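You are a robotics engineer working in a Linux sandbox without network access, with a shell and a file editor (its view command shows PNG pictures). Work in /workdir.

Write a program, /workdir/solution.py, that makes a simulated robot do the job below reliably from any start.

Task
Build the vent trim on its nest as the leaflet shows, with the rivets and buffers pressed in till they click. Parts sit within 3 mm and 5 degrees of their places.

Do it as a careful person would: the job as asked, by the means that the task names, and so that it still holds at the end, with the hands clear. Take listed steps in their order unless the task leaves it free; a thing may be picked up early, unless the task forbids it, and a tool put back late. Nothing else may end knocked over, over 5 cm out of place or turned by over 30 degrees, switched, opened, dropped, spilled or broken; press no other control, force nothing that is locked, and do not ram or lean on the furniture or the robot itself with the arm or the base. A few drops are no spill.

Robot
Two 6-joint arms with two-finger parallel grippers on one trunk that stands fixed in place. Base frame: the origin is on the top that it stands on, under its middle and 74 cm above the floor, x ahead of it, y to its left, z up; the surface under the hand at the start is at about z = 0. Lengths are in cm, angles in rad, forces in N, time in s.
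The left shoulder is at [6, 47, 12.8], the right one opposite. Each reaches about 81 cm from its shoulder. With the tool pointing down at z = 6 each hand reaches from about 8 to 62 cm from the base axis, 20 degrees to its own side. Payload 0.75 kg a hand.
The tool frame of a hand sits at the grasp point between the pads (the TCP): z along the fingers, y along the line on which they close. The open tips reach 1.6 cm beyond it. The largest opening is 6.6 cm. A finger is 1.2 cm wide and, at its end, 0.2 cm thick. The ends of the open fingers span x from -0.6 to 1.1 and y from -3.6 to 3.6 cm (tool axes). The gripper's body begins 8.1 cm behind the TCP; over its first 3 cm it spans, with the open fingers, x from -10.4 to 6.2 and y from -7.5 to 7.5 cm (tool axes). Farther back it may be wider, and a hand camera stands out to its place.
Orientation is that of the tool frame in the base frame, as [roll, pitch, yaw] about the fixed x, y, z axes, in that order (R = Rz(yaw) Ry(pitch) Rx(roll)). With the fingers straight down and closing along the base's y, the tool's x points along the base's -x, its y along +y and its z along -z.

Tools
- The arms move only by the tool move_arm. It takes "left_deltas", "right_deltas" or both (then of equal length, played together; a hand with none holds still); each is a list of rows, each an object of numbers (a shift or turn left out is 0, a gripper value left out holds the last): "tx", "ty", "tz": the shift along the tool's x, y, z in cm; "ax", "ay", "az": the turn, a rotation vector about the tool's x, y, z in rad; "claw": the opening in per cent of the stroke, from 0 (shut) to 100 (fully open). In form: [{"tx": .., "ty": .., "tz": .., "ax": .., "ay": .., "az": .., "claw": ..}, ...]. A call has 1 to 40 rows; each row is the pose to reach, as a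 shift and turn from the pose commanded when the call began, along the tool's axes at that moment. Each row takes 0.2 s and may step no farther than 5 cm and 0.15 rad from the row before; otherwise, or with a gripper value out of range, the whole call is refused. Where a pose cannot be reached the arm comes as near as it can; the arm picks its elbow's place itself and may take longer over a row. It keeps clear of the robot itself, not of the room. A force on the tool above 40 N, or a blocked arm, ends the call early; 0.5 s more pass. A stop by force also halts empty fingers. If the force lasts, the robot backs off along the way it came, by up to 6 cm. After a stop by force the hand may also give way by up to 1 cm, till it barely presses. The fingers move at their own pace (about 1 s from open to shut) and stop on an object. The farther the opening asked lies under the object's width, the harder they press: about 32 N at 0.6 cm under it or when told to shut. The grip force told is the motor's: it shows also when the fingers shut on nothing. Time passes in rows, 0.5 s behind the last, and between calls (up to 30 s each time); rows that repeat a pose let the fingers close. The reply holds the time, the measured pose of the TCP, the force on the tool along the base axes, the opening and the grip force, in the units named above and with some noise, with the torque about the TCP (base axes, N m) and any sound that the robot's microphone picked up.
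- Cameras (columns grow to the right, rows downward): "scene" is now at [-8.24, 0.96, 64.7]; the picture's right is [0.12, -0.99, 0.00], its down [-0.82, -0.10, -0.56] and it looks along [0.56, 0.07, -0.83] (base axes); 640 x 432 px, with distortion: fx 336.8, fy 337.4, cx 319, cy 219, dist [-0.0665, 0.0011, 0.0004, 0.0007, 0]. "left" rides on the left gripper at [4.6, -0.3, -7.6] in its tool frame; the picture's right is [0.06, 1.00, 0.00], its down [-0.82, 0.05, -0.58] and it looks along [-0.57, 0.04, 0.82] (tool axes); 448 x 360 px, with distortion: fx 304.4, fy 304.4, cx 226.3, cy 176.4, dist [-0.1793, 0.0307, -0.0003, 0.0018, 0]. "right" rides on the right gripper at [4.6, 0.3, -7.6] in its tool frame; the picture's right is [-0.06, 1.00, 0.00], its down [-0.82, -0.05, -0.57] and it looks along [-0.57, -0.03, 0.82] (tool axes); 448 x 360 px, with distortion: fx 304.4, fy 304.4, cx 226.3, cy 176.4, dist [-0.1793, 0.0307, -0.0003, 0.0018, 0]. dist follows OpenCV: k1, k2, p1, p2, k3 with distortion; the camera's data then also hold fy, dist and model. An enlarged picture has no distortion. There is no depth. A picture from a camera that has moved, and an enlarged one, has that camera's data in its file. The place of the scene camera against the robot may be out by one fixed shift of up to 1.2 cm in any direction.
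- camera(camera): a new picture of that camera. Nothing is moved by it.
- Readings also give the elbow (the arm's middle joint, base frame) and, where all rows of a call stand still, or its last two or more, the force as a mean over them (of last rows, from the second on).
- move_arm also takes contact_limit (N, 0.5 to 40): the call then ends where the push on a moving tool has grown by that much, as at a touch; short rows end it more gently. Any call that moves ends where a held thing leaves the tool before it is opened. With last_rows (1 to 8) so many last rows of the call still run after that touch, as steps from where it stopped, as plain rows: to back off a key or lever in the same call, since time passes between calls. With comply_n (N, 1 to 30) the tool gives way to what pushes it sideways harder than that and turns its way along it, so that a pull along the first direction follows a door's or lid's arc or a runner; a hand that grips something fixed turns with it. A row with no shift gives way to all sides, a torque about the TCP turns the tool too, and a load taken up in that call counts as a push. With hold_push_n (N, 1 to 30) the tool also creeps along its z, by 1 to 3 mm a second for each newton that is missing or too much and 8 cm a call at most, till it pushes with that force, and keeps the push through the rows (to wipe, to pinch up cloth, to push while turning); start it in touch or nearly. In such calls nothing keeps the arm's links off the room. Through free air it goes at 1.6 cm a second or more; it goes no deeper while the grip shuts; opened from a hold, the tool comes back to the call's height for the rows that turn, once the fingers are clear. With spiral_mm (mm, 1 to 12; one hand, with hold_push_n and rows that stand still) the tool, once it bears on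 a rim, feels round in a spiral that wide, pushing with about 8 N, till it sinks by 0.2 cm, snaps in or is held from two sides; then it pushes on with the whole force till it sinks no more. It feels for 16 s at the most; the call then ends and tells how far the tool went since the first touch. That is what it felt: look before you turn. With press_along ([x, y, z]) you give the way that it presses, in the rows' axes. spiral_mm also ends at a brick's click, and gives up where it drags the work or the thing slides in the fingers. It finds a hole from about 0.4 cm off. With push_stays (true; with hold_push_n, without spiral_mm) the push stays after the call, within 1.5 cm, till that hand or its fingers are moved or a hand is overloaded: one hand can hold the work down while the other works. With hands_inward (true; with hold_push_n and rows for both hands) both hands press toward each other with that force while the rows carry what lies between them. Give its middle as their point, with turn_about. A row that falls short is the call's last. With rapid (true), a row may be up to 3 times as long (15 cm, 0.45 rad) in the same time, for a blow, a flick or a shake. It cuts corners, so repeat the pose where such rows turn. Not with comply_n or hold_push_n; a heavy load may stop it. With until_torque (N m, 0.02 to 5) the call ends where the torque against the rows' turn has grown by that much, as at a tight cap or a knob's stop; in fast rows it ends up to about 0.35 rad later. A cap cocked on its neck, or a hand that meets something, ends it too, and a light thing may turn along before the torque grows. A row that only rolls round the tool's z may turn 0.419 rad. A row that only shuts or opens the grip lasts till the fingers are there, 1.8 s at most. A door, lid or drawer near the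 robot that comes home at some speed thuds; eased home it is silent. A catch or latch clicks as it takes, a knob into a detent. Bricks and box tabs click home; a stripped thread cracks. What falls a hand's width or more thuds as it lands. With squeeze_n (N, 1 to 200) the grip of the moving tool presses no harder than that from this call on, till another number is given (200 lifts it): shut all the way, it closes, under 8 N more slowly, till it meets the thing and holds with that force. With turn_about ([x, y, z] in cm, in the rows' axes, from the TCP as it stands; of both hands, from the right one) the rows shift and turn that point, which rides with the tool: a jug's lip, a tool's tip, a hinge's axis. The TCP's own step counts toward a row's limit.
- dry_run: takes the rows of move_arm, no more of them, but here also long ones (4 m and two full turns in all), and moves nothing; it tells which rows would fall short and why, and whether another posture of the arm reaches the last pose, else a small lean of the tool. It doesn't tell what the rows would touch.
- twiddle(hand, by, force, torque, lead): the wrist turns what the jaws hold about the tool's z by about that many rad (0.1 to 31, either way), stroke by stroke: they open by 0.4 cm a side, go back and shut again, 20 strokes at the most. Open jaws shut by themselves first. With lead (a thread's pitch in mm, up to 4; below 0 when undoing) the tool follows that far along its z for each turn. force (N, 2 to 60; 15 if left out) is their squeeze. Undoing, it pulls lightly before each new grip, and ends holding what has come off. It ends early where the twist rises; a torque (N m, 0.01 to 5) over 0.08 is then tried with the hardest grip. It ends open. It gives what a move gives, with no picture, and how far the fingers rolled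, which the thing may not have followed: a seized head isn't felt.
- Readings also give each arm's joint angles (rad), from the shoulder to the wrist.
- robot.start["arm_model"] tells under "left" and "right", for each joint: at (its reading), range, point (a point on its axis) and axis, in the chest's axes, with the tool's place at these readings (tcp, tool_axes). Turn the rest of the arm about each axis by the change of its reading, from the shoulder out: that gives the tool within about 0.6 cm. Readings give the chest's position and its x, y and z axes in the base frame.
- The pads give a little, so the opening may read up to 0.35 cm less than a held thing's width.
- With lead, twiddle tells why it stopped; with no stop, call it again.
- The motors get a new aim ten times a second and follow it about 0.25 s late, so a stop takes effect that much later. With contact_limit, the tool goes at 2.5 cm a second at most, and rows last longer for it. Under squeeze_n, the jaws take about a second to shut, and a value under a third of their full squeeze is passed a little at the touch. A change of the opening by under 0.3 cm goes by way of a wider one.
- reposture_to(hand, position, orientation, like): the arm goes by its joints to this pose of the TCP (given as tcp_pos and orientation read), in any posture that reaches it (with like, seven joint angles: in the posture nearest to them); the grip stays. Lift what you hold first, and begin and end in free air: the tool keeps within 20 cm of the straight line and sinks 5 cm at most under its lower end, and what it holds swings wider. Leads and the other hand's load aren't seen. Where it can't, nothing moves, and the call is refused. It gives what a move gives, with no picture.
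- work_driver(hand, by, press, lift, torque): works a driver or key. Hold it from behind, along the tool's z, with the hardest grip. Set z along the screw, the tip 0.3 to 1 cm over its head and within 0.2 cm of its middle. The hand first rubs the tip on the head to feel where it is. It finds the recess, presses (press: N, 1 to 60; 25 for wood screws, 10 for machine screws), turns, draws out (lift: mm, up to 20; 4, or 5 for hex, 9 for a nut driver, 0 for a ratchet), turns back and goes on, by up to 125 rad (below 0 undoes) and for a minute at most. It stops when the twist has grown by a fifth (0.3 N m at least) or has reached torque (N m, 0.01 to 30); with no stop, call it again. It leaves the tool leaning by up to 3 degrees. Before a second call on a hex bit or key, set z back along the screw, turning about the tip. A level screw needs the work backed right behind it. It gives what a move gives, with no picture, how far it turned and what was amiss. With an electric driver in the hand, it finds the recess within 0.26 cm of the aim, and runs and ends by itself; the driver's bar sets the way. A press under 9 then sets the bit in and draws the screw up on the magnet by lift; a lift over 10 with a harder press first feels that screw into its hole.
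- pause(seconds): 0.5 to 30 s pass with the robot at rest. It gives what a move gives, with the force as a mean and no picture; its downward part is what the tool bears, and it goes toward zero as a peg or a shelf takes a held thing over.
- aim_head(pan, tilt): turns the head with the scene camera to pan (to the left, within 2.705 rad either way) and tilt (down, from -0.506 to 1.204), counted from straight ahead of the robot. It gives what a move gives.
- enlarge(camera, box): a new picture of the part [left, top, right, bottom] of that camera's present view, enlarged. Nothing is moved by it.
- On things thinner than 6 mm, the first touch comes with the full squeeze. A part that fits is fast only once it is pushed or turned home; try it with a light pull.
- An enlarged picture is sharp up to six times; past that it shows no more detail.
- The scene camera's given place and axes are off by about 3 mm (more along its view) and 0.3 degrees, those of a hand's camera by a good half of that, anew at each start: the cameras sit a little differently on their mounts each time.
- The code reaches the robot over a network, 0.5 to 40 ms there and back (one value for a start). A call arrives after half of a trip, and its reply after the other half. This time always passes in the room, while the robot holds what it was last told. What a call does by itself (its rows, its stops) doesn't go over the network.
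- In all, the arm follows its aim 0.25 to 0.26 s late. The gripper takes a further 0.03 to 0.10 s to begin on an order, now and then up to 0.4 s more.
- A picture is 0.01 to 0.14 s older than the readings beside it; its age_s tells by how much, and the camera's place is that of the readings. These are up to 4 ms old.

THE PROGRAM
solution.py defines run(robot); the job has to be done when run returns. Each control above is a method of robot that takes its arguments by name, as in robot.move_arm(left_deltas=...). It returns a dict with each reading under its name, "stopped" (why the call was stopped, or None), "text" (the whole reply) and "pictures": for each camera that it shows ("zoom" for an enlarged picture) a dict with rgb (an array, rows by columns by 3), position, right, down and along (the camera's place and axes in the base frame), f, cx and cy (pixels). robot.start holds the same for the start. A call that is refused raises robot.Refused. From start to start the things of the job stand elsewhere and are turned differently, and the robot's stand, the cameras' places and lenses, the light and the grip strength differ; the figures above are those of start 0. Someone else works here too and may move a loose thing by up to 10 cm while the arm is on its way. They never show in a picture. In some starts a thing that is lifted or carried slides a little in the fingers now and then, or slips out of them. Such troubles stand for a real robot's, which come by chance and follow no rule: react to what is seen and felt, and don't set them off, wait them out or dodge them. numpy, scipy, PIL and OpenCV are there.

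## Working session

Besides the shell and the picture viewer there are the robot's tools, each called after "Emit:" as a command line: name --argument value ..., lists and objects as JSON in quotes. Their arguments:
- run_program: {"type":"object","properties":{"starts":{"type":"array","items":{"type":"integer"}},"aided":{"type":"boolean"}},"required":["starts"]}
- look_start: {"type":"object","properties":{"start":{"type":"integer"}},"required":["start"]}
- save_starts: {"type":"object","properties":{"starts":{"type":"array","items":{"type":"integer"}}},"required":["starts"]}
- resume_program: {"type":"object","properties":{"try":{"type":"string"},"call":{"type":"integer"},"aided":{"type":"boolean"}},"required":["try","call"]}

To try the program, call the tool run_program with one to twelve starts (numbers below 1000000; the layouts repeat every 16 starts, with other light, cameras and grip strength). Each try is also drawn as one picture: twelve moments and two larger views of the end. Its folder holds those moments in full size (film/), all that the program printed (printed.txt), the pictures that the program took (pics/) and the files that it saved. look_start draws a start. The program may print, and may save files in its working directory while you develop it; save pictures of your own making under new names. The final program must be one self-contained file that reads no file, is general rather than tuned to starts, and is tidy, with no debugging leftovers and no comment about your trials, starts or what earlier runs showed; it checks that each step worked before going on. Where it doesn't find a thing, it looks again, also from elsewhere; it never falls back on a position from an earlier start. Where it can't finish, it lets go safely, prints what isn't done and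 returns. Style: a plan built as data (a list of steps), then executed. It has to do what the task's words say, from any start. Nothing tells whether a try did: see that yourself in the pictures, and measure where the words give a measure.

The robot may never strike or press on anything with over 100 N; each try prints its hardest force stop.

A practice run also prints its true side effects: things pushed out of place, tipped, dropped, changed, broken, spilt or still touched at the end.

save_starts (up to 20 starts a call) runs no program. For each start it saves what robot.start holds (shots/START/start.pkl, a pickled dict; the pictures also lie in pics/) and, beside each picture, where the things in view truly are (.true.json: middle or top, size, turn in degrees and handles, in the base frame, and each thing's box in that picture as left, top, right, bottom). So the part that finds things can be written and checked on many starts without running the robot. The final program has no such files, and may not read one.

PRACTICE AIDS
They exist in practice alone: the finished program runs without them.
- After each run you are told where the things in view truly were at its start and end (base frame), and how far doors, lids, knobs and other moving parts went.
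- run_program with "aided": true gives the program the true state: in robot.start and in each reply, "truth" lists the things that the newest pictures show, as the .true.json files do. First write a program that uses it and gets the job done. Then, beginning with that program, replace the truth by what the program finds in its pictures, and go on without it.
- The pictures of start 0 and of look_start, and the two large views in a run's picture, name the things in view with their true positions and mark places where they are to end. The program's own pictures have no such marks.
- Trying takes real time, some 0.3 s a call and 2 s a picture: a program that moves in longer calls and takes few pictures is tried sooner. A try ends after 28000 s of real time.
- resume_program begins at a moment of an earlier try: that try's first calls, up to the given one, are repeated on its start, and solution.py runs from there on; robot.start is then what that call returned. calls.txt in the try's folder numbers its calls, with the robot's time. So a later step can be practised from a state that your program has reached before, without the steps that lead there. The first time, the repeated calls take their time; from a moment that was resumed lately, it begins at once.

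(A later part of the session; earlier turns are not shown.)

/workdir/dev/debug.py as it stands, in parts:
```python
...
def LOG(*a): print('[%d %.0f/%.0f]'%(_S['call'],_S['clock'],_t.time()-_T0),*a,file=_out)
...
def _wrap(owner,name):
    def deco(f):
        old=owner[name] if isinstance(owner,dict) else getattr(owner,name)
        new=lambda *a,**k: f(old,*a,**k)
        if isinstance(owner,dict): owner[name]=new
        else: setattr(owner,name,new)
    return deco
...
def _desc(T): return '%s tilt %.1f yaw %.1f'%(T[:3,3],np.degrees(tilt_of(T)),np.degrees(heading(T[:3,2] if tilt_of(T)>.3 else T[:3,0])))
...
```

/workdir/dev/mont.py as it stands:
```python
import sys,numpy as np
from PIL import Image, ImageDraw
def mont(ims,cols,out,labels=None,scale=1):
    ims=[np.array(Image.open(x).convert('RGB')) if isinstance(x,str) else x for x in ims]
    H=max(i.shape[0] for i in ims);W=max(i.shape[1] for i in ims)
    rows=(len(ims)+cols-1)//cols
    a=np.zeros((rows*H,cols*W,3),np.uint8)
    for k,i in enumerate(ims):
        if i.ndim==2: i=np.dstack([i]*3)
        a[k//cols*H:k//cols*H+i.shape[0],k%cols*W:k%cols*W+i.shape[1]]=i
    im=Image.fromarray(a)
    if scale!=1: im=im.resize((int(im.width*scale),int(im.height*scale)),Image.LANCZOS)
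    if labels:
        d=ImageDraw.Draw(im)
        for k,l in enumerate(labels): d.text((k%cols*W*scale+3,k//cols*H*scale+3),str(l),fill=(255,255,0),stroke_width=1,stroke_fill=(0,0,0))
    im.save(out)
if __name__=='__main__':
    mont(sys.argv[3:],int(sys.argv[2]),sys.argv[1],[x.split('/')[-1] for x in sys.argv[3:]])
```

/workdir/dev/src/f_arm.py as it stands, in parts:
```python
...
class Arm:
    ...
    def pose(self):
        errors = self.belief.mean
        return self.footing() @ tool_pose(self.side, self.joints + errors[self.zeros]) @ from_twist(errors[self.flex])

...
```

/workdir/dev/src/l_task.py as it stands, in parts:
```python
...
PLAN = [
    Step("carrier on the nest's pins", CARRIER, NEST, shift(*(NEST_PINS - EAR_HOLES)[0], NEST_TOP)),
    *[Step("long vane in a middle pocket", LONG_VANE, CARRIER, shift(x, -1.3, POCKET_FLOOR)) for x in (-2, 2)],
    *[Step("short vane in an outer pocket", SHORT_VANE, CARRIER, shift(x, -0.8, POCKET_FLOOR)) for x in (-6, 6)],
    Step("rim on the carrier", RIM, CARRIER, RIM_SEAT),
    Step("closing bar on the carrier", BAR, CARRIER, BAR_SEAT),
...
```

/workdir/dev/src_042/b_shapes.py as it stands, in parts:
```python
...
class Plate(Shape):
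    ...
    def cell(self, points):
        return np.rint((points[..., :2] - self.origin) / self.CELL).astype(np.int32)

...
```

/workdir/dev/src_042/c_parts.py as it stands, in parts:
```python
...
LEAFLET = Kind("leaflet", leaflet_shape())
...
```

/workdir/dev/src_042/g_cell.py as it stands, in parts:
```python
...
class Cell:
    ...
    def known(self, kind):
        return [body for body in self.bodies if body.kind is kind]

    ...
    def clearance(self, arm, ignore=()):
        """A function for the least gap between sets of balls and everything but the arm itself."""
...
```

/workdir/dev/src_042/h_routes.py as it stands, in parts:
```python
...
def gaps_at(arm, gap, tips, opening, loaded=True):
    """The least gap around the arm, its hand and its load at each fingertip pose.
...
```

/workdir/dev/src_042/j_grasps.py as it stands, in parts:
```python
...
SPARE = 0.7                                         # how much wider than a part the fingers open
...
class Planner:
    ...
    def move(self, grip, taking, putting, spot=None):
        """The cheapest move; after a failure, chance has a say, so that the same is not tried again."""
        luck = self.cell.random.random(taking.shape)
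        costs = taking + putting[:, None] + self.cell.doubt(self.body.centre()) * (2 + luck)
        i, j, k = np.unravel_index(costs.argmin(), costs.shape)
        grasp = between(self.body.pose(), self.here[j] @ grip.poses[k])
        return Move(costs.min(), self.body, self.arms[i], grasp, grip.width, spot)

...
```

```bash
cd /workdir/dev; ls; ls src; cat build.py; cat snap.py src/snap.py 2>/dev/null | head -80; cat debug.py src/debug.py 2>/dev/null | head -120; cat lib.py | head -50
```

```text
build.py
cal1.pkl
cal1.py
cal2.py
cal3.py
cal4.py
cal5.py
debug.py
ed.py
exp.py
exp2.py
exp3.py
exp_snap.txt
final_043.py
fr.py
fr2.py
inject.py
lib.py
mo.py
mock.py
mock.txt
mont.py
mosaic.py
offscan.py
p1.py
p2.py
p3.py
p4.py
p5.py
p6.py
p7.py
probe_lib.py
q1.py
rs.py
shapefit.py
show.py
sm.py
snap.py
src
src_021
src_022
src_026
src_033
src_042
st2.py
studs.py
t.py
t1.py
t10.py
t11.py
t12.py
t13.py
t14.py
t2.py
t3.py
t4.py
t5.py
t6.py
t7.py
t8.py
t9.py
v0.py
vs.py
vs2.py
a_base.py
b_shapes.py
c_parts.py
d_vision.py
e_belief.py
f_arm.py
g_cell.py
h_routes.py
i_survey.py
j_grasps.py
k_handling.py
l_task.py
import glob,sys
def source(extra=()):
    return '\n\n'.join(open(f).read() for f in sorted(glob.glob('/workdir/dev/src/*.py'))+list(extra))
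if __name__=='__main__':
    s=source(sys.argv[1:]); compile(s,'solution.py','exec'); open('/workdir/solution.py','w').write(s); print(s.count('\n'),'lines')
import pickle as _pk
def save_cell(cell,path):
    names={id(v):n for n,v in globals().items() if isinstance(v,(Kind,Frame)) and n.isupper() or n in('Cell','Arm','Body','Belief','Picture','Patch')}
    names.update({id(v.shape):n+'.shape' for n,v in globals().items() if isinstance(v,Kind) and n.isupper()}); names[id(cell.robot)]='robot'
    class P(_pk.Pickler):
        def persistent_id(s,o): return names.get(id(o))
    with open(path,'wb') as f: P(f).dump(cell)
def load_cell(path,robot=None):
    class U(_pk.Unpickler):
        def persistent_load(s,n): return robot if n=='robot' else eval(n)
    return U(open(path,'rb')).load()
# ---- development logging (not part of the final program)
import pickle as _pk, time as _t, os as _os, traceback as _tb
np.set_printoptions(precision=2, suppress=True, linewidth=220)
cv2.setNumThreads(1)
try:
    import ctypes as _ct
        for _n in ('scipy_openblas_set_num_threads64_','scipy_openblas_set_num_threads','openblas_set_num_threads'):
            try: getattr(_ct.CDLL(_l),_n)(1)
            except Exception: pass
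except Exception: pass
_out=open('out.txt','w',buffering=1); _T0=_t.time(); _os.makedirs('ov',exist_ok=True)
_S=dict(call=0,clock=0,truth={},moves=[],fits=[],n=0,wait=0)
_CAP=3600
def LOG(*a): print('[%d %.0f/%.0f]'%(_S['call'],_S['clock'],_t.time()-_T0),*a,file=_out)
class _Robot:
    def __init__(s,r): s._r=r; s.start=r.start; s.Refused=r.Refused
    def __getattr__(s,n):
        f=getattr(s._r,n)
        def g(**k):
            if _t.time()-_T0>_CAP or _S['call']>1800: raise SystemError('cap')
            drop=n=='move_arm' and _S.pop('drop',None)
            if drop:
                rows=k[drop[0].side+'_deltas']; i=int(drop[1]*len(rows)); rows[i]['claw']=100*(drop[0].width+1.5)/6.6; del rows[i+3:]; LOG('INJECT',drop[0].held.kind.name,'%.2f'%drop[1])
            _S['call']+=1; t=_t.time(); r=f(**k); r=dict(r,stopped='injected drop') if drop else r; _S['wait']+=_t.time()-t; _S['clock']=r.get('clock',_S['clock'])
            if 'truth' in r: _S['truth']=r['truth']
            for p in r.get('pictures',{}).values(): p['call']=_S['call']
            if 'left_tcp_pos' in r:
                _S['last']=r
                extra=[l for l in r['text'].split('\n') if l and not l.startswith(('clock','left_','right_','chest','head pan','left joints allow','right joints allow','truth'))]
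                if extra: LOG('   TEXT',' | '.join(extra)[:400])
            return r
        return g
def _wrap(owner,name):
    def deco(f):
        old=owner[name] if isinstance(owner,dict) else getattr(owner,name)
        new=lambda *a,**k: f(old,*a,**k)
        if isinstance(owner,dict): owner[name]=new
        else: setattr(owner,name,new)
    return deco
@_wrap(Picture,'__init__')
def _(old,s,d): old(s,d); s.call=d.get('call',0); s.data={k:v for k,v in d.items() if k!='rgb'}
def _desc(T): return '%s tilt %.1f yaw %.1f'%(T[:3,3],np.degrees(tilt_of(T)),np.degrees(heading(T[:3,2] if tilt_of(T)>.3 else T[:3,0])))
def _truth(body):
    c=apply(body.pose(),(body.shape.low+body.shape.high)/2)[0]
    ts=[t for t in _S['truth'] if t['name'].endswith(body.kind.name)]
    if not ts: return ''
    t=min(ts,key=lambda t:length(c-t['centre'])); return '| err %s tilt %s'%(c-t['centre'],t['tilt'])
@_wrap(Cell,'fit')
def _(old,s,view,body):
    if body is s.spare: return old(s,view,body)
    fit,accept=old(s,view,body); cam=view.pose(); T=between(cam,body.pose()); kind=body.kind
    def save(tag):
        hid=lambda p:view.hidden(apply(cam,p),body); im=(255*(view.picture.rgb/255)**.6).astype('u1')
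        for P,col in ((T,(255,0,255)),(T@from_twist(fit.twist),(0,255,0))):
            c=Contour(view.picture,kind.shape,P,hid); u=np.rint(c.pixels).astype(int); im[u[:,1],u[:,0]]=col
        cv2.putText(im,'%d %s %s %.2f %s'%(view.picture.call,view.camera,kind.name,fit.support,tag),(3,im.shape[0]-6),0,.5,(255,255,0),1)
        cv2.imwrite('ov/%04d_%s_%s%s.jpg'%(view.picture.call,view.camera,kind.name.split()[-1],tag),im[...,::-1],[1,92])
    _S['lastfit']=save
    def acc():
        save(''); before=body.pose(); accept()
        _S['fits'].append(dict(call=view.picture.call,cam=view.camera,data=view.picture.data,kind=kind.name,T=T,fit=tuple(fit),W=body.pose(),C=view.pose(),arms={h:(a.pose(),a.width) for h,a in s.arms.items()},others=[(b.kind.name,b.pose()) for b in s.bodies if b is not body]))
        LOG('   see %s %s%d sup %.2f seen %.0f chi %.1f'%(view.camera[0],kind.name,body.index[0]//6-8,fit.support,fit.seen,fit.surprise),'d',before[:3,:3]@fit.twist[:3],_desc(body.pose()),_truth(body))
    return fit,acc
@_wrap(Cell,'observe')
def _(old,s,view,body,*a,**k):
    fit=old(s,view,body,*a,**k)
    if fit.support<=SEEN and fit.seen and body is not s.spare: _S['lastfit']('_MISS'); LOG('   MISS',view.camera,body.kind.name,'sup %.2f seen %.0f'%(fit.support,fit.seen),_truth(body))
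    return fit
@_wrap(Cell,'examine')
def _(old,s,views,body,*a):
    r=old(s,views,body,*a); LOG('  examined %s %.2f'%(body.kind.name,r),_desc(body.pose()),_truth(body)); return r
@_wrap(Arm,'synchronise')
def _(old,s):
    t,c,g=s.tip(),_S['clock'],s.sag; old(s); LOG('   sync',s.side[0],'moved',s.tip()[:3,3]-t[:3,3],'%.1fs'%(_S['clock']-c),'sag',(g*1e3).round())
@_wrap(Arm,'follow')
def _(old,s,tips,*a,**k):
    q0=s.joints
    try: old(s,tips,*a,**k)
    finally:
        _S['moves'].append(dict(call=_S['call'],side=s.side,q0=q0,q=s.joints,want=s.joints_at(tips[-1]),cmd=s.command,friction=s.friction,sag=s.sag,a=a,k=k,held=s.held and s.held.kind.name))
        LOG('  move',s.side[0],len(tips),'to',tips[-1][:3,3],'lean %.0f'%np.degrees(lean_of(tips[-1])),'miss',s.tip()[:3,3]-tips[-1][:3,3],'%.1f mrad'%(1e3*length(to_twist(between(s.tip(),tips[-1]))[3:])),'F',np.array(_S['last'][s.side+'_contact_force']),'w',s.width)
@_wrap(Arm,'grip')
def _(old,s,*a,**k): old(s,*a,**k); LOG('  grip',s.side[0],a,'w',s.width,'F',_S['last'][s.side+'_grip_force'])
@_wrap(Trouble,'__init__')
def _(old,s,*a): old(s,*a); LOG('TROUBLE',*a)
@_wrap(globals(),'identify')
def _(old,cell,camera,kinds,patch,*a):
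    n=len(cell.bodies); old(cell,camera,kinds,patch,*a)
    LOG('  patch',patch.points.mean(0)[:2],'w %.1f'%patch.weight,[b.kind.name for b in cell.bodies[n:]])
for _n in ('pick','put_down','seat_part','press','recover','lay_aside','release','calibrate','park','inspect','overview','comb','scan'):
    @_wrap(globals(),_n)
    def _(old,*a,_n=_n,**k):
        if _n!='park': LOG('==',_n)
        return old(*a,**k)
@_wrap(Cell,'judge')
def _(old,*a): _S['verdict']=old(*a); return _S['verdict']
@_wrap(globals(),'adopt')
def _(old,cell,views,*a):
    b=old(cell,views,*a)
    if b:
        LOG('  ADOPT',b.kind.name,[v.camera[0] for v in views],'%.2f'%_S['verdict'].support,_desc(b.pose()),_truth(b))
        for v in views:
            im=(255*(v.picture.rgb/255)**.6).astype('u1'); u=np.rint(Contour(v.picture,b.shape,between(v.pose(),b.pose())).pixels).astype(int); im[u[:,1],u[:,0]]=(0,255,0)
            cv2.imwrite('ov/%04d_%s_%s_new.jpg'%(v.picture.call,v.camera,b.kind.name.split()[-1]),im[...,::-1],[1,92])
    return b
@_wrap(globals(),'make_out')
def _(old,cell,views,*a):
    _os.makedirs('mo',exist_ok=True); cell.dump=([(v.camera,dict(v.picture.data,rgb=v.picture.rgb.astype('u1'))) for v in views],a,_S['truth']); save_cell(cell,'mo/%d.pkl'%_S['call']); del cell.dump
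    n=len(cell.bodies); old(cell,views,*a); LOG('  MAKE_OUT',a[0].name,a[2],a[3],'found' if len(cell.bodies)>n else 'NOTHING')
@_wrap(globals(),'misfit')
def _(old,b,s):
    r=old(b,s)
    if r[0]<2: LOG('  misfit %s %.2f %.2f'%(b.kind.name,*r))
    return r
@_wrap(globals(),'plan_move')
def _(old,*a):
    m=old(*a); g=m.body.pose()@m.grasp
    LOG('== plan %s cost %.1f %s w %.1f lean %.0f at'%(m.body.kind.name,m.cost,m.arm.side,m.width,np.degrees(lean_of(g))),_desc(m.body.pose()),'' if m.spot is None else 'VIA '+_desc(m.spot)); return m
@_wrap(globals(),'advance')
import sys,glob,pickle,time,json
sys.path.insert(0,'/workdir/dev')
for _f in sorted(glob.glob('/workdir/dev/src/*.py')): exec(compile(open(_f).read(),_f,'exec'))
from mont import mont
np.set_printoptions(precision=3,suppress=True,linewidth=200)
def draw(pic,cons,k=1,g=.7):
    im=(255*(pic.rgb/255)**g).astype('u1'); im=cv2.resize(im,None,fx=k,fy=k,interpolation=cv2.INTER_CUBIC)
    for c,col in cons:
        for (u,v),w in zip((c.pixels+.5)*k-.5,c.weight):
            u,v=int(round(u)),int(round(v))
            im[v:v+1+(k>1),u:u+1+(k>1)]=col if w==1 else (0,200,255)
    return im
def log(run): return pickle.load(open('/workdir/runs/%s/log.pkl'%run,'rb'))
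def read_pose(r,h):
    a=r[h+'_orientation']; return shift(*r[h+'_tcp_pos'])@turn(Z,a[2])@turn(Y,a[1])@turn(X,a[0])
KINDS={k.name:k for k in (NEST,LEAFLET,HOLDER,CARRIER,RIM,BAR,LONG_VANE,SHORT_VANE,RIVET,BUFFER)}
@lru_cache(64)
def picfiles(run):
    d='/workdir/runs/%s/'%run; calls=[int(l.split()[0]) for l in open(d+'calls.txt') if l.split()[-1] in('camera','enlarge')]
    fs=sorted((f for f in glob.glob(d+'pics/*.png') if not f.split('/')[-1].startswith('000_')),key=lambda f:int(f.split('/')[-1].split('_')[0]))
    return dict(zip(calls,fs))
def rawpic(run,call): return cv2.imread(picfiles(run)[call])[...,::-1]
def fits(run): return pickle.load(open('/workdir/runs/%s/dbg.pkl'%run,'rb'))['fits']
def gam(im,g=.6): return (255*(im/255)**g).astype('u1')
class _NS: pass
def fake_hidden(f):
    cell=_NS(); cell.bodies=[]; cell.arms={}
    for n,P in f['others']:
        b=_NS(); b.shape=KINDS[n].shape; b.kind=KINDS[n]; b.pose=lambda P=P:P; cell.bodies.append(b)
    for h,(P,w) in f['arms'].items():
        a=Arm.__new__(Arm); a.side=h; a.pose=lambda P=P:P; a.width=w; a.joints=np.nan_to_num(joints_for(h,P)); cell.arms[h]=a
    v=View.__new__(View); v.cell=cell; v.arm=cell.arms.get(f['cam']); v.pose=lambda:f['C']
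    return lambda p:v.hidden(apply(f['C'],p))
def observations(runs,names,sig=(.1,.1,.1,.02,.02,.02)):
    O=[]
    for r in runs:
        for f in fits(r):
            if f['kind'] in names:
                O.append(dict(pic=Picture(dict(f['data'],rgb=rawpic(r,f['call']))),pose=between(f['C'],f['W']),S=np.diag(np.square(sig)),hidden=fake_hidden(f),arg=f['kind'],f=f,run=r))
    return O
exec(open('/workdir/dev/snap.py').read())
```

```bash
cd /workdir/dev; sed -n '120,200p' debug.py; cat offscan.py | head -40; sed -n '/^class Cell/,/# Keeping clear/p' src/g_cell.py; cat src/l_task.py
```

```text
@_wrap(globals(),'advance')
def _(old,cell,step):
    LOG('=====',step.what); _os.makedirs('snap',exist_ok=True); save_cell(cell,'snap/%d.pkl'%_S['call']); return old(cell,step)
@_wrap(globals(),'run')
def _(old,robot):
    try: old(_Robot(robot))
    except BaseException: LOG(_tb.format_exc()); print("CRASH",_tb.format_exc()[-400:])
    finally: LOG('END wait %.0f'%_S['wait']); _pk.dump({k:_S[k] for k in ('moves','fits')},open('dbg.pkl','wb'))
exec(open('/workdir/dev/lib.py').read())
cv2.setNumThreads(1)
class Rob:
    def __init__(s,run):
        M=s.M=pickle.load(open('/workdir/runs/%s/mosaic.pkl'%run,'rb')); s.start=M['start']; s.full=M['pics'][0]; s.P=Picture(s.full); s.f=1900.; s.c=np.array([2100,1450])
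        s.can=np.zeros((2900,4200,3),np.uint8)
        for p in M['pics'][1:]:
            k=s.f/p['f']; A=np.array([[k,0,s.c[0]-k*p['cx']],[0,k,s.c[1]-k*p['cy']]]); cv2.warpAffine(np.asarray(p['rgb']),A,(4200,2900),s.can,cv2.INTER_CUBIC,cv2.BORDER_TRANSPARENT)
        s.grain=np.median([Picture(p).grain for p in M['pics'][1::5]]); s.n=0
    def camera(s,camera): return dict(pictures=dict(scene=s.full))
    def enlarge(s,camera,box):
        s.n+=1; r=s.P.rays([((box[0]+box[2])/2,(box[1]+box[3])/2),(box[0],(box[1]+box[3])/2),(box[2],(box[1]+box[3])/2)])[:,:2]; f=640/(r[2,0]-r[1,0]); c=np.array([320,217])-f*r[0]; k=s.f/f
        m=int(np.ceil(k)); A=np.array([[k/m,0,s.c[0]-k*c[0]-k*(m-1)/2/m],[0,k/m,s.c[1]-k*c[1]-k*(m-1)/2/m]])
        im=cv2.resize(cv2.warpAffine(s.can,A,(640*m,435*m),flags=cv2.INTER_CUBIC|cv2.WARP_INVERSE_MAP),(640,435),interpolation=cv2.INTER_AREA).astype('f4')
        if k>1.3: im=cv2.GaussianBlur(im,(0,0),.6)+np.random.default_rng(s.n).normal(size=im.shape)*(s.grain-.15)*4
        return dict(pictures=dict(zoom=dict(s.M['pics'][1],rgb=im.clip(0,255),f=f,cx=c[0],cy=c[1])))
def centre(b): return apply(b.pose(),(b.shape.low+b.shape.high)/2)[0]
_fit=Cell.fit
def fit(s,view,body,leeway=None):
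    f,a=_fit(s,view,body,leeway)
    def acc(): a(); body.support=f.support
    return f,acc
Cell.fit=fit
_id=identify; JUNK=[]
def identify(cell,camera,patch,level):
    n=len(cell.bodies); _id(cell,camera,patch,level)
    if n==len(cell.bodies): JUNK.append(patch)
def one(run):
    ims=[];L=[]; JUNK.clear()
    R=Rob(run); cell=Cell(R); [a.read(R.M['state']) for a in cell.arms.values()]; t=time.time()
    find_large(cell,cell.look('scene'),NEST); cell.fitted+=cell.known(NEST); cell.track(cell.known(NEST)[0],['scene']); find_leaflet(cell,cell.look('scene'))
    for k in LARGE: find_large(cell,cell.look('scene'),k)
    t1=time.time(); scan(cell,'scene'); s=''; TR=list(R.M['truth'])
    for b in cell.bodies:
        m=[x for x in TR if x['name'].endswith(b.kind.name) and length((centre(b)-x['centre'])[:2])<2.2]
        ok=bool(m) or b.kind in(NEST,LEAFLET,HOLDER)
        if m: TR.remove(m[0])
        bad=m and b.kind is not LEAFLET and abs(np.degrees(tilt_of(b.pose()))-m[0]['tilt'])>7
        s+=' %s%.0f'%(b.kind.name[:1] if b.kind.round else b.kind.name[:2],100*b.support)+('' if ok else '(FALSE %s)'%centre(b)[:2].round())+('(tilt %.0f/%d)'%(np.degrees(tilt_of(b.pose())),m[0]['tilt']) if bad else '')
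        if not ok or bad:
class Cell:
    """The robot and everything it knows about its surroundings."""

    def __init__(self, robot):
        self.robot, self.belief, self.heard, self.last_seen = robot, Belief(), "", {}
        self.bodies, self.fitted, self.failures = [], [], []        # failures: where a part could not be had
        self.random, self.wide_searches, self.patches = np.random.default_rng(0), 0, []
        self.lenses = {camera: Picture(data) for camera, data in robot.start["pictures"].items()}
        self.scene_errors = self.belief.add([0.7] * 3 + [0.005] * 3)
        self.arms = {side: Arm(self, side) for side in SHOULDER}
        self.spare = Body(self.belief)

    def act(self, control, **arguments):
        try:
            reply = getattr(self.robot, control)(**arguments)
        except self.robot.Refused as refusal:
            raise Trouble(str(refusal)) from refusal
        for arm in self.arms.values():
            arm.read(reply)
        self.heard += reply["text"]
        return reply

    def known(self, kind):
        return [body for body in self.bodies if body.kind is kind]

    def loose(self, kind):
        return [body for body in self.known(kind) if body not in self.fitted]

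    def forget(self, body):
        self.bodies.remove(body)
        self.last_seen[body.kind] = body.pose()

    def doubt(self, point):
        return sum(length(place - point) < 1 for place in self.failures)

    def remember(self):
        return self.belief.mean.copy(), self.belief.covariance.copy(), [body.anchor for body in self.bodies]

    def recall(self, memory):
        self.belief.mean, self.belief.covariance = memory[0].copy(), memory[1].copy()
        for body, anchor in zip(self.bodies, memory[2]):
            body.anchor = anchor

    def other(self, arm):
        return next(other for other in self.arms.values() if other is not arm)

    # Looking

    def outlook(self, camera):
        """What a camera would see now, without taking a picture."""
        return View(self, camera, self.lenses[camera])

    def look(self, camera, points=None, margin=1.0):
        """A picture; with points, one enlarged to show those of them that are in view."""
        if points is None:
            return self.view(camera, Picture(self.robot.camera(camera=camera)["pictures"][camera]))
        outlook = self.outlook(camera)
        size = outlook.picture.size
        pixels = outlook.pixels(points).clip(0, size)
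        border = margin * outlook.picture.focal[0] / length(points - outlook.pose()[:3, 3]).min()
        share = np.clip(((np.ptp(pixels, axis=0) + 2 * border) / size).max(), 1 / 6, 1)
        if share > 0.85:
            return self.look(camera)
        return self.enlarge(camera, (pixels.min(0) + pixels.max(0)) / 2, share)

    def enlarge(self, camera, centre, share):
        size = self.lenses[camera].size
        corner = np.clip(centre - share * size / 2, 0, size - share * size)
        frame = np.rint(np.r_[corner, corner + share * size]).astype(int).tolist()
        return self.view(camera, Picture(self.robot.enlarge(camera=camera, box=frame)["pictures"]["zoom"]))

    def view(self, camera, picture):
        """A hand's picture also tells where the arm has crept to since its last reading."""
        view = View(self, camera, picture)
        if view.arm:
            view.arm.joints = joints_for(camera, view.picture.read_pose @ np.linalg.inv(view.arm.camera_seat))
        return view

    def fit(self, view, body):
        """Fits a body to a view. Returns the fit and a function that takes it into the belief."""
        pose, slope = self.belief.relate(view, body)
        spread, camera = self.belief.spread(slope) + JITTER, view.pose()
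        fit = fit_shape(view.picture, body.shape, pose, spread, lambda points: view.hidden(apply(camera, points), body))

        def accept():
            self.belief.update(slope, spread, fit)
            body.fold()

        return fit, accept

    def observe(self, view, body):
        fit, accept = self.fit(view, body)
        if fit.support > SEEN and fit.surprise < 30:
            accept()
        return fit

    def judge(self, views, body, leeway):
        """Takes in views of a body that has moved by about the leeway, and sums up their fits."""
        body.loosen(leeway)
        _, _, support, seen, surprise = zip(*[self.observe(view, body) for view in views])
        return Verdict(np.average(support, weights=np.sqrt(seen) + 1e-9), sum(seen), max(surprise))

    def examine(self, views, body, leeway):
        """Takes in views of a body, which is held to have moved only if that fits them better."""
        before, outcomes = self.remember(), []
        for scale, handicap in ((0, 0.0), (1, 0.04), (3, 0.1)):
            self.recall(before)
            support, _, surprise = self.judge(views, body, scale * np.array(leeway))
            outcomes.append((support - handicap - 0.01 * max(surprise - 10, 0), support, self.remember()))
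            if outcomes[-1][0] > WELL_SEEN - handicap or not np.any(leeway):
                break
        _, support, memory = max(outcomes, key=lambda outcome: outcome[0])
        self.recall(memory)
        return support

    def in_sight(self, camera, body):
        """The points of a body's outline that a camera can see."""
        outlook, pose = self.outlook(camera), body.pose()
        outline = body.shape.outline(between(pose, outlook.pose())[:3, 3])[0]
        return outlook.visible(apply(pose, outline[::4]), body)

    def track(self, body, cameras, leeway=STILL, beside=None):
        """Looks at a body with each camera that can see it; returns how well they bore it out, if any could."""
        views = []
        for camera in cameras:
            points = self.in_sight(camera, body)
            if len(points) >= 10:
                views.append(self.look(camera, points, 1.2 if beside is None else 2.0))
                if beside is not None:
                    self.observe(views[-1], beside)
        return self.examine(views, body, leeway) if views else None

    # Keeping clear
# ------------------------------------------------------------------ the job

Step = namedtuple("Step", "what kind base seat")


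def over(holes_at, z):
    return [shift(x, y, z) for x, y in holes_at]


RIM_SEAT, BAR_SEAT = shift(0, -1.3, CARRIER_TOP), shift(0, 3.8, CARRIER_TOP) @ turn(Z, np.pi / 2)
PLAN = [
    Step("carrier on the nest's pins", CARRIER, NEST, shift(*(NEST_PINS - EAR_HOLES)[0], NEST_TOP)),
    *[Step("long vane in a middle pocket", LONG_VANE, CARRIER, shift(x, -1.3, POCKET_FLOOR)) for x in (-2, 2)],
    *[Step("short vane in an outer pocket", SHORT_VANE, CARRIER, shift(x, -0.8, POCKET_FLOOR)) for x in (-6, 6)],
    Step("rim on the carrier", RIM, CARRIER, RIM_SEAT),
    Step("closing bar on the carrier", BAR, CARRIER, BAR_SEAT),
    *[Step("rivet in the rim", RIVET, CARRIER, RIM_SEAT @ hole) for hole in over(RIM_HOLES, COVER_TOP)],
    *[Step("rivet in the closing bar", RIVET, CARRIER, BAR_SEAT @ hole) for hole in over(BAR_HOLES, COVER_TOP)],
    *[Step("buffer in a tab", BUFFER, CARRIER, hole) for hole in over(TAB_HOLES, CARRIER_TOP)],
]
ATTEMPTS = 18


def occupant(cell, step):
    """The part that sits in a step's seat, if there is one; a stud may still stand proud."""
    seat = cell.known(step.base)[0].pose() @ step.seat
    for body in cell.loose(step.kind):
        sideways, height = misfit(body, seat)
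        if sideways < 0.35 and height < (1.2 if step.kind.round else 0.3):
            return body
    return None


def advance(cell, step):
    """Does the next thing that a step needs; returns whether the step is done."""
    base, body = cell.known(step.base)[0], occupant(cell, step)
    if body and (not step.kind.round or clicked(cell)):
        body.hand_to(base)
        cell.fitted.append(body)
        return True
    if body:
        press(cell, body, base, step.seat)
        return False
    move = plan_move(cell, seek(cell, step.kind), base.pose() @ step.seat)
    try:
        pick(cell, move)
    except Trouble:
        cell.failures.append(move.body.centre())
        raise
    cell.heard = ""
    if move.spot is None:
        seat_part(cell, move.arm, base, step.seat)
    else:
        put_down(cell, move.arm, move.spot @ step.kind.symmetries)
    return False


def recover(cell):
    """Gets both hands empty and off the work after a trouble."""
    for arm in cell.arms.values():
        if arm.held:
            arm.grip(0.0)
            if arm.width < 0.2:
                cell.forget(arm.held)
                arm.held = None
        if arm.tip()[Z, 3] < NEST_TOP + HOVER:
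            arm.slide(above(arm, arm.tip()))
        if arm.held:
            lay_aside(cell, arm)


def carry_out(cell, step):
    """Works at a step until it is done; returns whether it is."""
    troubled = False
    for _ in range(ATTEMPTS):
        try:
            if troubled:
                recover(cell)
            troubled = False
            if advance(cell, step):
                return True
        except Trouble as trouble:
            print(f"{step.what}: {trouble}")
            troubled = True
    return False


def withdraw(cell):
    """Leaves both hands empty and clear of the work."""
    for _ in range(3):
        with suppress(Trouble):
            recover(cell)
            break
    park_both(cell)


def run(robot):
    cell, done = Cell(robot), 0
    try:
        survey(cell)
        while done < len(PLAN) and carry_out(cell, PLAN[done]):
            done += 1
        withdraw(cell)
    except Trouble as trouble:
        print(trouble)
    for step in PLAN[done:]:
        print("Not done:", step.what)
```

```bash
cd /workdir/dev; cat > cap.py <<'E'
@_wrap(globals(),'advance')
def _(old,cell,step):
    if step is PLAN[2]: raise SystemError('cap')
    return old(cell,step)
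@_wrap(globals(),'pick')
def _(old,cell,move):
    gap=cell.clearance(move.arm,[move.body]); tips=(move.body.pose()@move.grasp)[None]
    LOG('GAPS',[gaps_at(move.arm,gap,tips,move.width+c*SPARE)[0] for c in (1,2,3)],'leaflet',[_desc(b.pose()) for b in cell.known(LEAFLET)])
    return old(cell,move)
E
python3 build.py snap.py debug.py cap.py; grep -h "ADOPT leaflet" ../runs/04[0-2]_*/out.txt | head -30; for f in ../runs/03*_*/out.txt ../runs/04[0-2]_*/out.txt; do grep -q "ADOPT nest\|ADOPT trim nest" $f && ! grep -q "ADOPT leaflet" $f && echo NOLEAF $f; done; ls ../runs/03*_*/out.txt ../runs/04[0-2]_*/out.txt | wc -l
```

```text
2302 lines
[8 13/18]   ADOPT leaflet ['s'] 0.78 [52.52  3.77  0.01] tilt 0.0 yaw -89.4 
[8 13/24]   ADOPT leaflet ['s'] 0.80 [57.9   6.3   0.01] tilt 0.1 yaw -94.4 
[8 14/46]   ADOPT leaflet ['s'] 0.78 [56.79 11.98  0.01] tilt 0.0 yaw -88.3 
[8 13/28]   ADOPT leaflet ['s'] 0.77 [57.51 -8.17  0.01] tilt 0.0 yaw -84.7 
[8 12/16]   ADOPT leaflet ['s'] 0.80 [59.42  1.44  0.02] tilt 0.0 yaw -93.0 
[8 14/43]   ADOPT leaflet ['s'] 0.79 [56.08  1.71  0.02] tilt 0.0 yaw -93.5 
[8 13/16]   ADOPT leaflet ['s'] 0.84 [57.42 -7.02  0.01] tilt 0.0 yaw -95.7 
[8 14/42]   ADOPT leaflet ['s'] 0.78 [57.41 -3.78  0.01] tilt 0.0 yaw -87.9 
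38
```

Emit:
run_program --starts '[7022]' --aided true

```text
start 7022: the program ran to its end; ended at 336 s after 206 calls; force stops 0; side effects: none; picture: runs/045_start7022/film.png
truly, at the start (base frame, cm): trim carrier middle [5.0, 24.8, 0.9], turned 160.0 degrees; red rim middle [57.9, 29.7, 0.6], turned -85.0 degrees; closing bar middle [13.9, -1.6, 0.6], turned -89.0 degrees; short vane middle [48.5, -12.2, 0.8], turned 0.0 degrees; long vane middle [47.1, -37.0, 0.8], turned -167.0 degrees; long vane middle [4.2, -16.4, 0.8], turned -110.0 degrees; short vane middle [23.8, -46.9, 0.8], turned 35.0 degrees; push rivet middle [14.8, -21.0, 0.5], turned 157.0 degrees; push rivet middle [40.6, -52.7, 0.5], turned -96.0 degrees; push rivet middle [15.3, -38.6, 0.5], turned 78.0 degrees; push rivet middle [21.3, -33.2, 0.5], turned -168.0 degrees; push rivet middle [32.7, -21.7, 1.4], turned 34.0 degrees; push rivet middle [44.4, -4.9, 0.5], turned 144.0 degrees; rubber buffer middle [59.4, -42.6, 1.2], turned 112.0 degrees; rubber buffer middle [34.6, -47.5, 1.2], turned 97.0 degrees; rivet holder middle [37.0, -34.0, 0.8], turned -90.0 degrees
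truly, at the end (base frame, cm): trim carrier middle [32.2, -4.0, 2.1], turned -90.0 degrees; red rim middle [57.9, 29.7, 0.6], turned -85.0 degrees; closing bar middle [13.9, -1.6, 0.6], turned -89.0 degrees; short vane middle [48.5, -12.2, 0.8], turned 0.0 degrees; long vane middle [30.9, -2.0, 2.5], turned 90.0 degrees; long vane middle [4.2, -16.4, 0.8], turned -110.0 degrees; short vane middle [23.8, -46.9, 0.8], turned 35.0 degrees; push rivet middle [14.8, -21.0, 0.5], turned 157.0 degrees; push rivet middle [15.3, -38.6, 0.5], turned 78.0 degrees; push rivet middle [21.3, -33.2, 0.5], turned -168.0 degrees; push rivet middle [32.7, -21.7, 1.4], turned 34.0 degrees; push rivet middle [44.4, -4.9, 0.5], turned 144.0 degrees; rubber buffer middle [59.4, -42.6, 1.2], turned 112.0 degrees; rubber buffer middle [34.6, -47.5, 1.2], turned 97.0 degrees; leaflet middle [62.1, -9.4, 13.3], turned -87.0 degrees; rivet holder middle [37.0, -34.0, 0.8], turned -90.0 degrees
long vane in a middle pocket: the long vane is not where it should be
CRASH ~~~~~~~~^^^^^^^^^^^^^^^^^^
  File "solution.py", line 2122, in carry_out
    if advance(cell, step):
       ~~~~~~~^^^^^^^^^^^^
  File "solution.py", line 2201, in <lambda>
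    new=lambda *a,**k: f(old,*a,**k)
                       ~^^^^^^^^^^^^
  File "solution.py", line 2296, in _
    if step is PLAN[2]: raise SystemError('cap')
                        ^^^^^^^^^^^^^^^^^^^^^^^^
SystemError: cap
```

```bash
cd /workdir/dev; python3 build.py; md5sum ../solution.py; f=$(ls -d ../runs/045_*)/out.txt; grep -n "leaflet" $f | cut -c1-220; sed -n '/===== long vane/,$p' $f | grep -v "see s\|see l\|patch" | cut -c1-200 | head -90
```

```text
2149 lines
dd2e965ea44c6df5fb61f776a2cf720b  ../solution.py
8:[8 12/16]   ADOPT leaflet ['s'] 0.78 [ 53.67 -10.23   0.02] tilt 0.0 yaw -87.7 
174:[128 217/269] GAPS [np.float64(0.23339492090159272), np.float64(0.23335538495177985), np.float64(0.23331584900196697)] leaflet ['[ 53.6  -10.19   0.02] tilt 0.0 yaw -87.7']
241:[163 258/325] GAPS [np.float64(0.3727987411515611), np.float64(0.37262538251545696), np.float64(0.37245202387935283)] leaflet ['[ 53.62 -10.19   0.02] tilt 0.0 yaw -87.7']
262:[174 278/351] GAPS [np.float64(0.40687465307409376), np.float64(0.4056232291022107), np.float64(0.40437180513032767)] leaflet ['[ 53.62 -10.19   0.02] tilt 0.0 yaw -87.7']
[163 258/325] ===== long vane in a middle pocket
[163 258/325] == plan long vane cost 0.5 right w 1.4 lean -0 at [ 47.37 -37.41   0.  ] tilt 0.0 yaw 13.3 
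[163 258/325] GAPS [np.float64(0.3727987411515611), np.float64(0.37262538251545696), np.float64(0.37245202387935283)] leaflet ['[ 53.62 -10.19   0.02] tilt 0.0 yaw -87.7']
[163 258/325] == pick
[164 260/326]    sync l moved [-0.03  0.07  0.19] 1.8s sag [-0.  0. -2. -1.  2.  1.]
[165 267/330]   move l 28 to [27. 47. 24.] lean -14 miss [-0.1  -0.11 -0.01] 2.6 mrad F [ 0.1 -0.6 -0.9] w 6.58
[166 268/331]    sync r moved [0. 0. 0.] 0.7s sag [-0.  0. -0.  0. -1.  0.]
[167 269/331]   grip r (2.8,) w 2.81 F 0.0
[168 272/333]   move r 11 to [ 47.37 -37.41   3.9 ] lean -0 miss [-0.23 -0.2  -0.06] 5.7 mrad F [-3.2 -1.4 -0.9] w 2.81
[169 272/333]    MISS right long vane sup 0.06 seen 52 | err [ 0.07  5.29 -0.06] tilt 0
[169 272/334]    MISS right long vane sup 0.16 seen 45 | err [ 0.07  5.29 -0.06] tilt 0
[169 272/334]    MISS right long vane sup 0.15 seen 19 | err [ 0.07  5.29 -0.06] tilt 0
[169 272/334]   examined long vane 0.16 [ 47.37 -37.41   0.  ] tilt 0.0 yaw 13.3 | err [ 0.07  5.29 -0.06] tilt 0
[169 272/334] TROUBLE the long vane is not where it should be
[169 272/334] == recover
[170 274/336]   move r 6 to [ 47.15 -37.62   7.32] lean 0 miss [ 0.07  0.01 -0.05] 1.5 mrad F [ 2.4  1.  -0.5] w 2.81
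[170 274/336] ===== long vane in a middle pocket
[170 274/336] == inspect
[171 275/337]    sync r moved [-0.01 -0.    0.01] 0.9s sag [ 1.  0. -1.  0.  0.  1.]
[172 278/338]   move r 7 to [ 50.97 -46.87  11.54] lean -17 miss [-0.04  0.1   0.03] 3.2 mrad F [-2.2  0.1 -0.6] w 6.6
[174 278/350]   ADOPT long vane ['r', 's'] 0.78 [ 47.49 -42.98   0.04] tilt 0.2 yaw 12.6 | err [ 0.19 -0.28 -0.02] tilt 0
[174 278/350]   MAKE_OUT long vane [ 47.37 -37.41   0.  ] 4.0 found
[174 278/351] == plan long vane cost 0.5 right w 1.4 lean 0 at [ 47.49 -42.98   0.04] tilt 0.2 yaw 12.6 
[174 278/351] GAPS [np.float64(0.40687465307409376), np.float64(0.4056232291022107), np.float64(0.40437180513032767)] leaflet ['[ 53.62 -10.19   0.02] tilt 0.0 yaw -87.7']
[174 278/351] == pick
[175 290/355]    sync r moved [ 0.08 -0.03  0.06] 12.4s sag [-0.  1. -1.  0.  1.  0.]
[176 291/356]   grip r (2.8,) w 2.81 F 0.0
[177 298/360]   move r 26 to [ 47.49 -42.98   3.94] lean 0 miss [-0.02 -0.02 -0.02] 2.4 mrad F [-1.1 -0.6 -0.6] w 2.81
[178 298/360]    see r long vane26 sup 0.76 seen 51 chi 0.6 d [-0.01 -0.03  0.01] [ 47.48 -42.98   0.04] tilt 0.2 yaw 12.6 | err [ 0.19 -0.28 -0.02] tilt 0
[178 298/360]   examined long vane 0.76 [ 47.48 -42.98   0.04] tilt 0.2 yaw 12.6 | err [ 0.19 -0.28 -0.02] tilt 0
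[179 300/362]   move r 4 to [ 47.49 -42.98   2.24] lean 0 miss [-0.04 -0.02 -0.09] 4.2 mrad F [-1.9 -0.3 -0.4] w 2.81
[180 300/363]    see r long vane26 sup 0.75 seen 51 chi 0.2 d [ 0.01 -0.01  0.  ] [ 47.49 -42.99   0.04] tilt 0.2 yaw 12.6 | err [ 0.19 -0.29 -0.02] tilt 0
[180 300/363]    see r long vane26 sup 0.79 seen 51 chi 0.1 d [ 0.02 -0.06 -0.  ] [ 47.5  -43.04   0.04] tilt 0.3 yaw 12.6 | err [ 0.2  -0.34 -0.02] tilt 0
[180 300/363]   examined long vane 0.79 [ 47.5  -43.04   0.04] tilt 0.3 yaw 12.6 | err [ 0.2  -0.34 -0.02] tilt 0
[181 302/364]   move r 4 to [ 47.5  -43.04   0.44] lean 0 miss [ 0.05  0.04 -0.02] 2.0 mrad F [ 2.1 -1.  -0.1] w 2.81
[182 302/365]    see r long vane26 sup 0.72 seen 51 chi 1.0 d [-0.02  0.   -0.  ] [ 47.49 -43.03   0.04] tilt 0.3 yaw 12.6 | err [ 0.19 -0.33 -0.02] tilt 0
[182 302/365]    see r long vane26 sup 0.72 seen 50 chi 0.1 d [-0.03  0.01 -0.01] [ 47.47 -43.03   0.04] tilt 0.3 yaw 12.5 | err [ 0.17 -0.33 -0.02] tilt 0
[182 302/365]    see r long vane26 sup 0.73 seen 50 chi 0.1 d [-0.03  0.01 -0.01] [ 47.47 -43.03   0.04] tilt 0.3 yaw 12.5 | err [ 0.17 -0.33 -0.02] tilt 0
[182 302/365]   examined long vane 0.72 [ 47.49 -43.03   0.04] tilt 0.3 yaw 12.6 | err [ 0.19 -0.33 -0.02] tilt 0
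[183 303/366]   grip r (0.0,) w 1.33 F 22.1
[184 305/369]   move r 6 to [ 47.53 -42.92   3.92] lean 0 miss [0.19 0.13 0.  ] 7.0 mrad F [ 1.4  0.7 -0.9] w 1.33
[185 305/370]    see r long vane26 sup 0.73 seen 47 chi 0.4 d [-0.02  0.   -0.01] [ 47.67 -42.9    3.54] tilt 0.8 yaw 12.2 | err [ 0.18 -0.4  -0.02] tilt 0
[185 305/370]    see r long vane26 sup 0.74 seen 47 chi 0.5 d [-0.02 -0.02 -0.07] [ 47.67 -42.92   3.48] tilt 1.0 yaw 12.2 | err [ 0.18 -0.42 -0.08] tilt 0
[185 305/370]    see r long vane26 sup 0.79 seen 45 chi 0.3 d [-0.03 -0.02 -0.09] [ 47.66 -42.93   3.47] tilt 1.4 yaw 12.2 | err [ 0.18 -0.42 -0.09] tilt 0
[185 305/370]   examined long vane 0.73 [ 47.67 -42.9    3.54] tilt 0.8 yaw 12.2 | err [ 0.18 -0.4  -0.02] tilt 0
[185 305/370] == seat_part
[186 306/371]    sync r moved [-0.05  0.02 -0.02] 1.3s sag [ 0. -2.  2.  0. -1.  0.]
[187 315/379]   move r 38 to [31.32 -2.35  5.62] lean -0 miss [ 0.05 -0.07  0.02] 3.8 mrad F [ 0.7 -0.5 -1.3] w 1.33
[188 315/380]    see r carrier3 sup 0.92 seen 29 chi 1.4 d [ 0.01  0.03 -0.01] [32.52 -4.32  1.25] tilt 0.1 yaw -90.0 | err [ 0.32 -0.33  0.05] tilt 0
[189 315/381]    see r carrier3 sup 0.89 seen 29 chi 3.1 d [-0.02 -0.02 -0.01] [32.51 -4.33  1.25] tilt 0.1 yaw -90.0 | err [ 0.31 -0.33  0.05] tilt 0
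[191 315/383]    see r long vane26 sup 0.69 seen 47 chi 0.2 d [-0.   -0.   -0.01] [31.29 -2.28  5.24] tilt 0.3 yaw -90.2 | err [ 0.29 -0.29 -0.02] tilt 1
[191 315/383]    see r long vane26 sup 0.71 seen 45 chi 0.1 d [-0.02 -0.   -0.06] [31.27 -2.29  5.19] tilt 0.6 yaw -90.3 | err [ 0.27 -0.29 -0.07] tilt 1
[191 315/383]    see r long vane26 sup 0.71 seen 46 chi 0.0 d [-0.03 -0.01 -0.08] [31.26 -2.29  5.17] tilt 0.7 yaw -90.3 | err [ 0.27 -0.29 -0.09] tilt 1
[191 315/384]   examined long vane 0.73 [31.31 -2.3   5.26] tilt 0.1 yaw -90.2 | err [ 0.31 -0.3  -0.  ] tilt 1
[192 319/386]   move r 6 to [30.95 -2.1   3.72] lean -4 miss [0.12 0.19 0.06] 8.1 mrad F [2.6 3.5 0. ] w 1.33
[193 319/387]    see r carrier3 sup 0.86 seen 24 chi 0.9 d [-0.02 -0.    0.01] [32.51 -4.33  1.24] tilt 0.1 yaw -90.0 | err [ 0.31 -0.33  0.04] tilt 0
[194 319/388]    see r carrier3 sup 0.83 seen 24 chi 0.2 d [-0.01  0.    0.  ] [32.51 -4.33  1.24] tilt 0.1 yaw -90.0 | err [ 0.31 -0.33  0.04] tilt 0
[196 319/389]    see r long vane26 sup 0.66 seen 47 chi 0.4 d [ 0.    0.01 -0.  ] [30.96 -1.8   3.45] tilt 15.2 yaw -90.9 | err [ 0.31 -0.28  0.06] tilt 15
[196 319/390]    see r long vane26 sup 0.70 seen 44 chi 0.5 d [-0.06  0.04 -0.15] [30.9  -1.76  3.3 ] tilt 15.4 yaw -91.1 | err [ 0.27 -0.25 -0.09] tilt 15
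[196 319/390]   examined long vane 0.73 [30.96 -1.79  3.42] tilt 15.1 yaw -90.9 | err [ 0.3  -0.28  0.04] tilt 15
[196 319/390]   misfit long vane 0.25 0.11
[197 330/405]   move r 38 to [31.3  -2.34  2.11] lean 0 miss [-0.03 -0.04  0.06] 3.2 mrad F [-1.1 -2.   0.2] w 1.33
[198 330/406]    see r carrier3 sup 0.84 seen 17 chi 0.9 d [0.   0.01 0.01] [32.51 -4.33  1.24] tilt 0.1 yaw -90.0 | err [ 0.31 -0.34  0.04] tilt 0
[199 330/406]    see r carrier3 sup 0.84 seen 18 chi 0.2 d [ 0.   -0.    0.01] [32.51 -4.34  1.24] tilt 0.1 yaw -90.0 | err [ 0.31 -0.34  0.04] tilt 0
[200 330/407]    see r long vane26 sup 0.61 seen 45 chi 0.1 d [ 0.01 -0.   -0.01] [31.24 -2.29  1.79] tilt 0.4 yaw -90.1 | err [ 0.34 -0.3   0.03] tilt 1
[200 330/408]    see r long vane26 sup 0.70 seen 44 chi 0.2 d [ 0.02 -0.01 -0.06] [31.25 -2.3   1.73] tilt 2.4 yaw -90.1 | err [ 0.38 -0.3  -0.03] tilt 1
[200 330/408]    see r long vane26 sup 0.69 seen 47 chi 0.6 d [-0.21 -0.02  0.31] [31.02 -2.31  2.11] tilt 9.7 yaw -89.9 | err [ 0.24 -0.31  0.34] tilt 1
[200 330/408]    MISS left long vane sup 0.25 seen 30 | err [ 0.24 -0.31  0.34] tilt 1
[200 330/408]   examined long vane 0.65 [31.25 -2.3   1.81] tilt 0.2 yaw -90.1 | err [ 0.34 -0.3   0.05] tilt 1
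[200 330/408]   misfit long vane 0.05 0.12
[201 332/412]   move r 1 to [31.32 -2.3   2.19] lean 0 miss [ 0.02 -0.05 -0.01] 1.8 mrad F [-1.2 -2.2 -1.2] w 1.33
[201 332/412] == release
[202 333/413]   grip r (2.1300000000000003,) w 2.14 F 0.0
[203 335/413]   move r 6 to [31.33 -2.19  5.67] lean 0 miss [0.11 0.17 0.07] 7.8 mrad F [3.  4.6 0.7] w 2.14
[204 335/414]    see r carrier3 sup 0.77 seen 36 chi 0.9 d [ 0.01 -0.01 -0.01] [32.51 -4.34  1.24] tilt 0.1 yaw -90.0 | err [ 0.31 -0.34  0.04] tilt 0
[206 335/416]    see r long vane26 sup 0.59 seen 52 chi 0.8 d [-0.02  0.03  0.01] [31.19 -2.31  1.72] tilt 0.9 yaw -90.2 | err [ 0.3  -0.31 -0.04] tilt 0
[206 335/416]    see r long vane26 sup 0.65 seen 52 chi 0.4 d [0.06 0.06 0.02] [31.27 -2.28  1.73] tilt 3.3 yaw -90.1 | err [ 0.41 -0.3  -0.03] tilt 0
[206 335/417]    see r long vane26 sup 0.59 seen 54 chi 1.7 d [-0.56 -0.06  0.52] [30.65 -2.39  2.23] tilt 15.8 yaw -90.1 | err [-0.05 -0.36  0.44] tilt 0
[206 335/417]    MISS left long vane sup 0.13 seen 38 | err [-0.19 -0.35  0.35] tilt 0
[206 335/417]   examined long vane 0.71 [31.23 -2.31  1.72] tilt 0.6 yaw -90.0 | err [ 0.33 -0.31 -0.04] tilt 0
[206 335/417] ===== long vane in a middle pocket
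[206 335/417]   misfit long vane 0.04 0.03
[206 335/417] Traceback (most recent call last):
  File "solution.py", line 2289, in _
    try: old(_Robot(robot))
         ~~~^^^^^^^^^^^^^^^
  File "solution.py", line 2143, in run
    while done < len(PLAN) and carry_out(cell, PLAN[done]):
                               ~~~~~~~~~^^^^^^^^^^^^^^^^^^
  File "solution.py", line 2122, in carry_out
```

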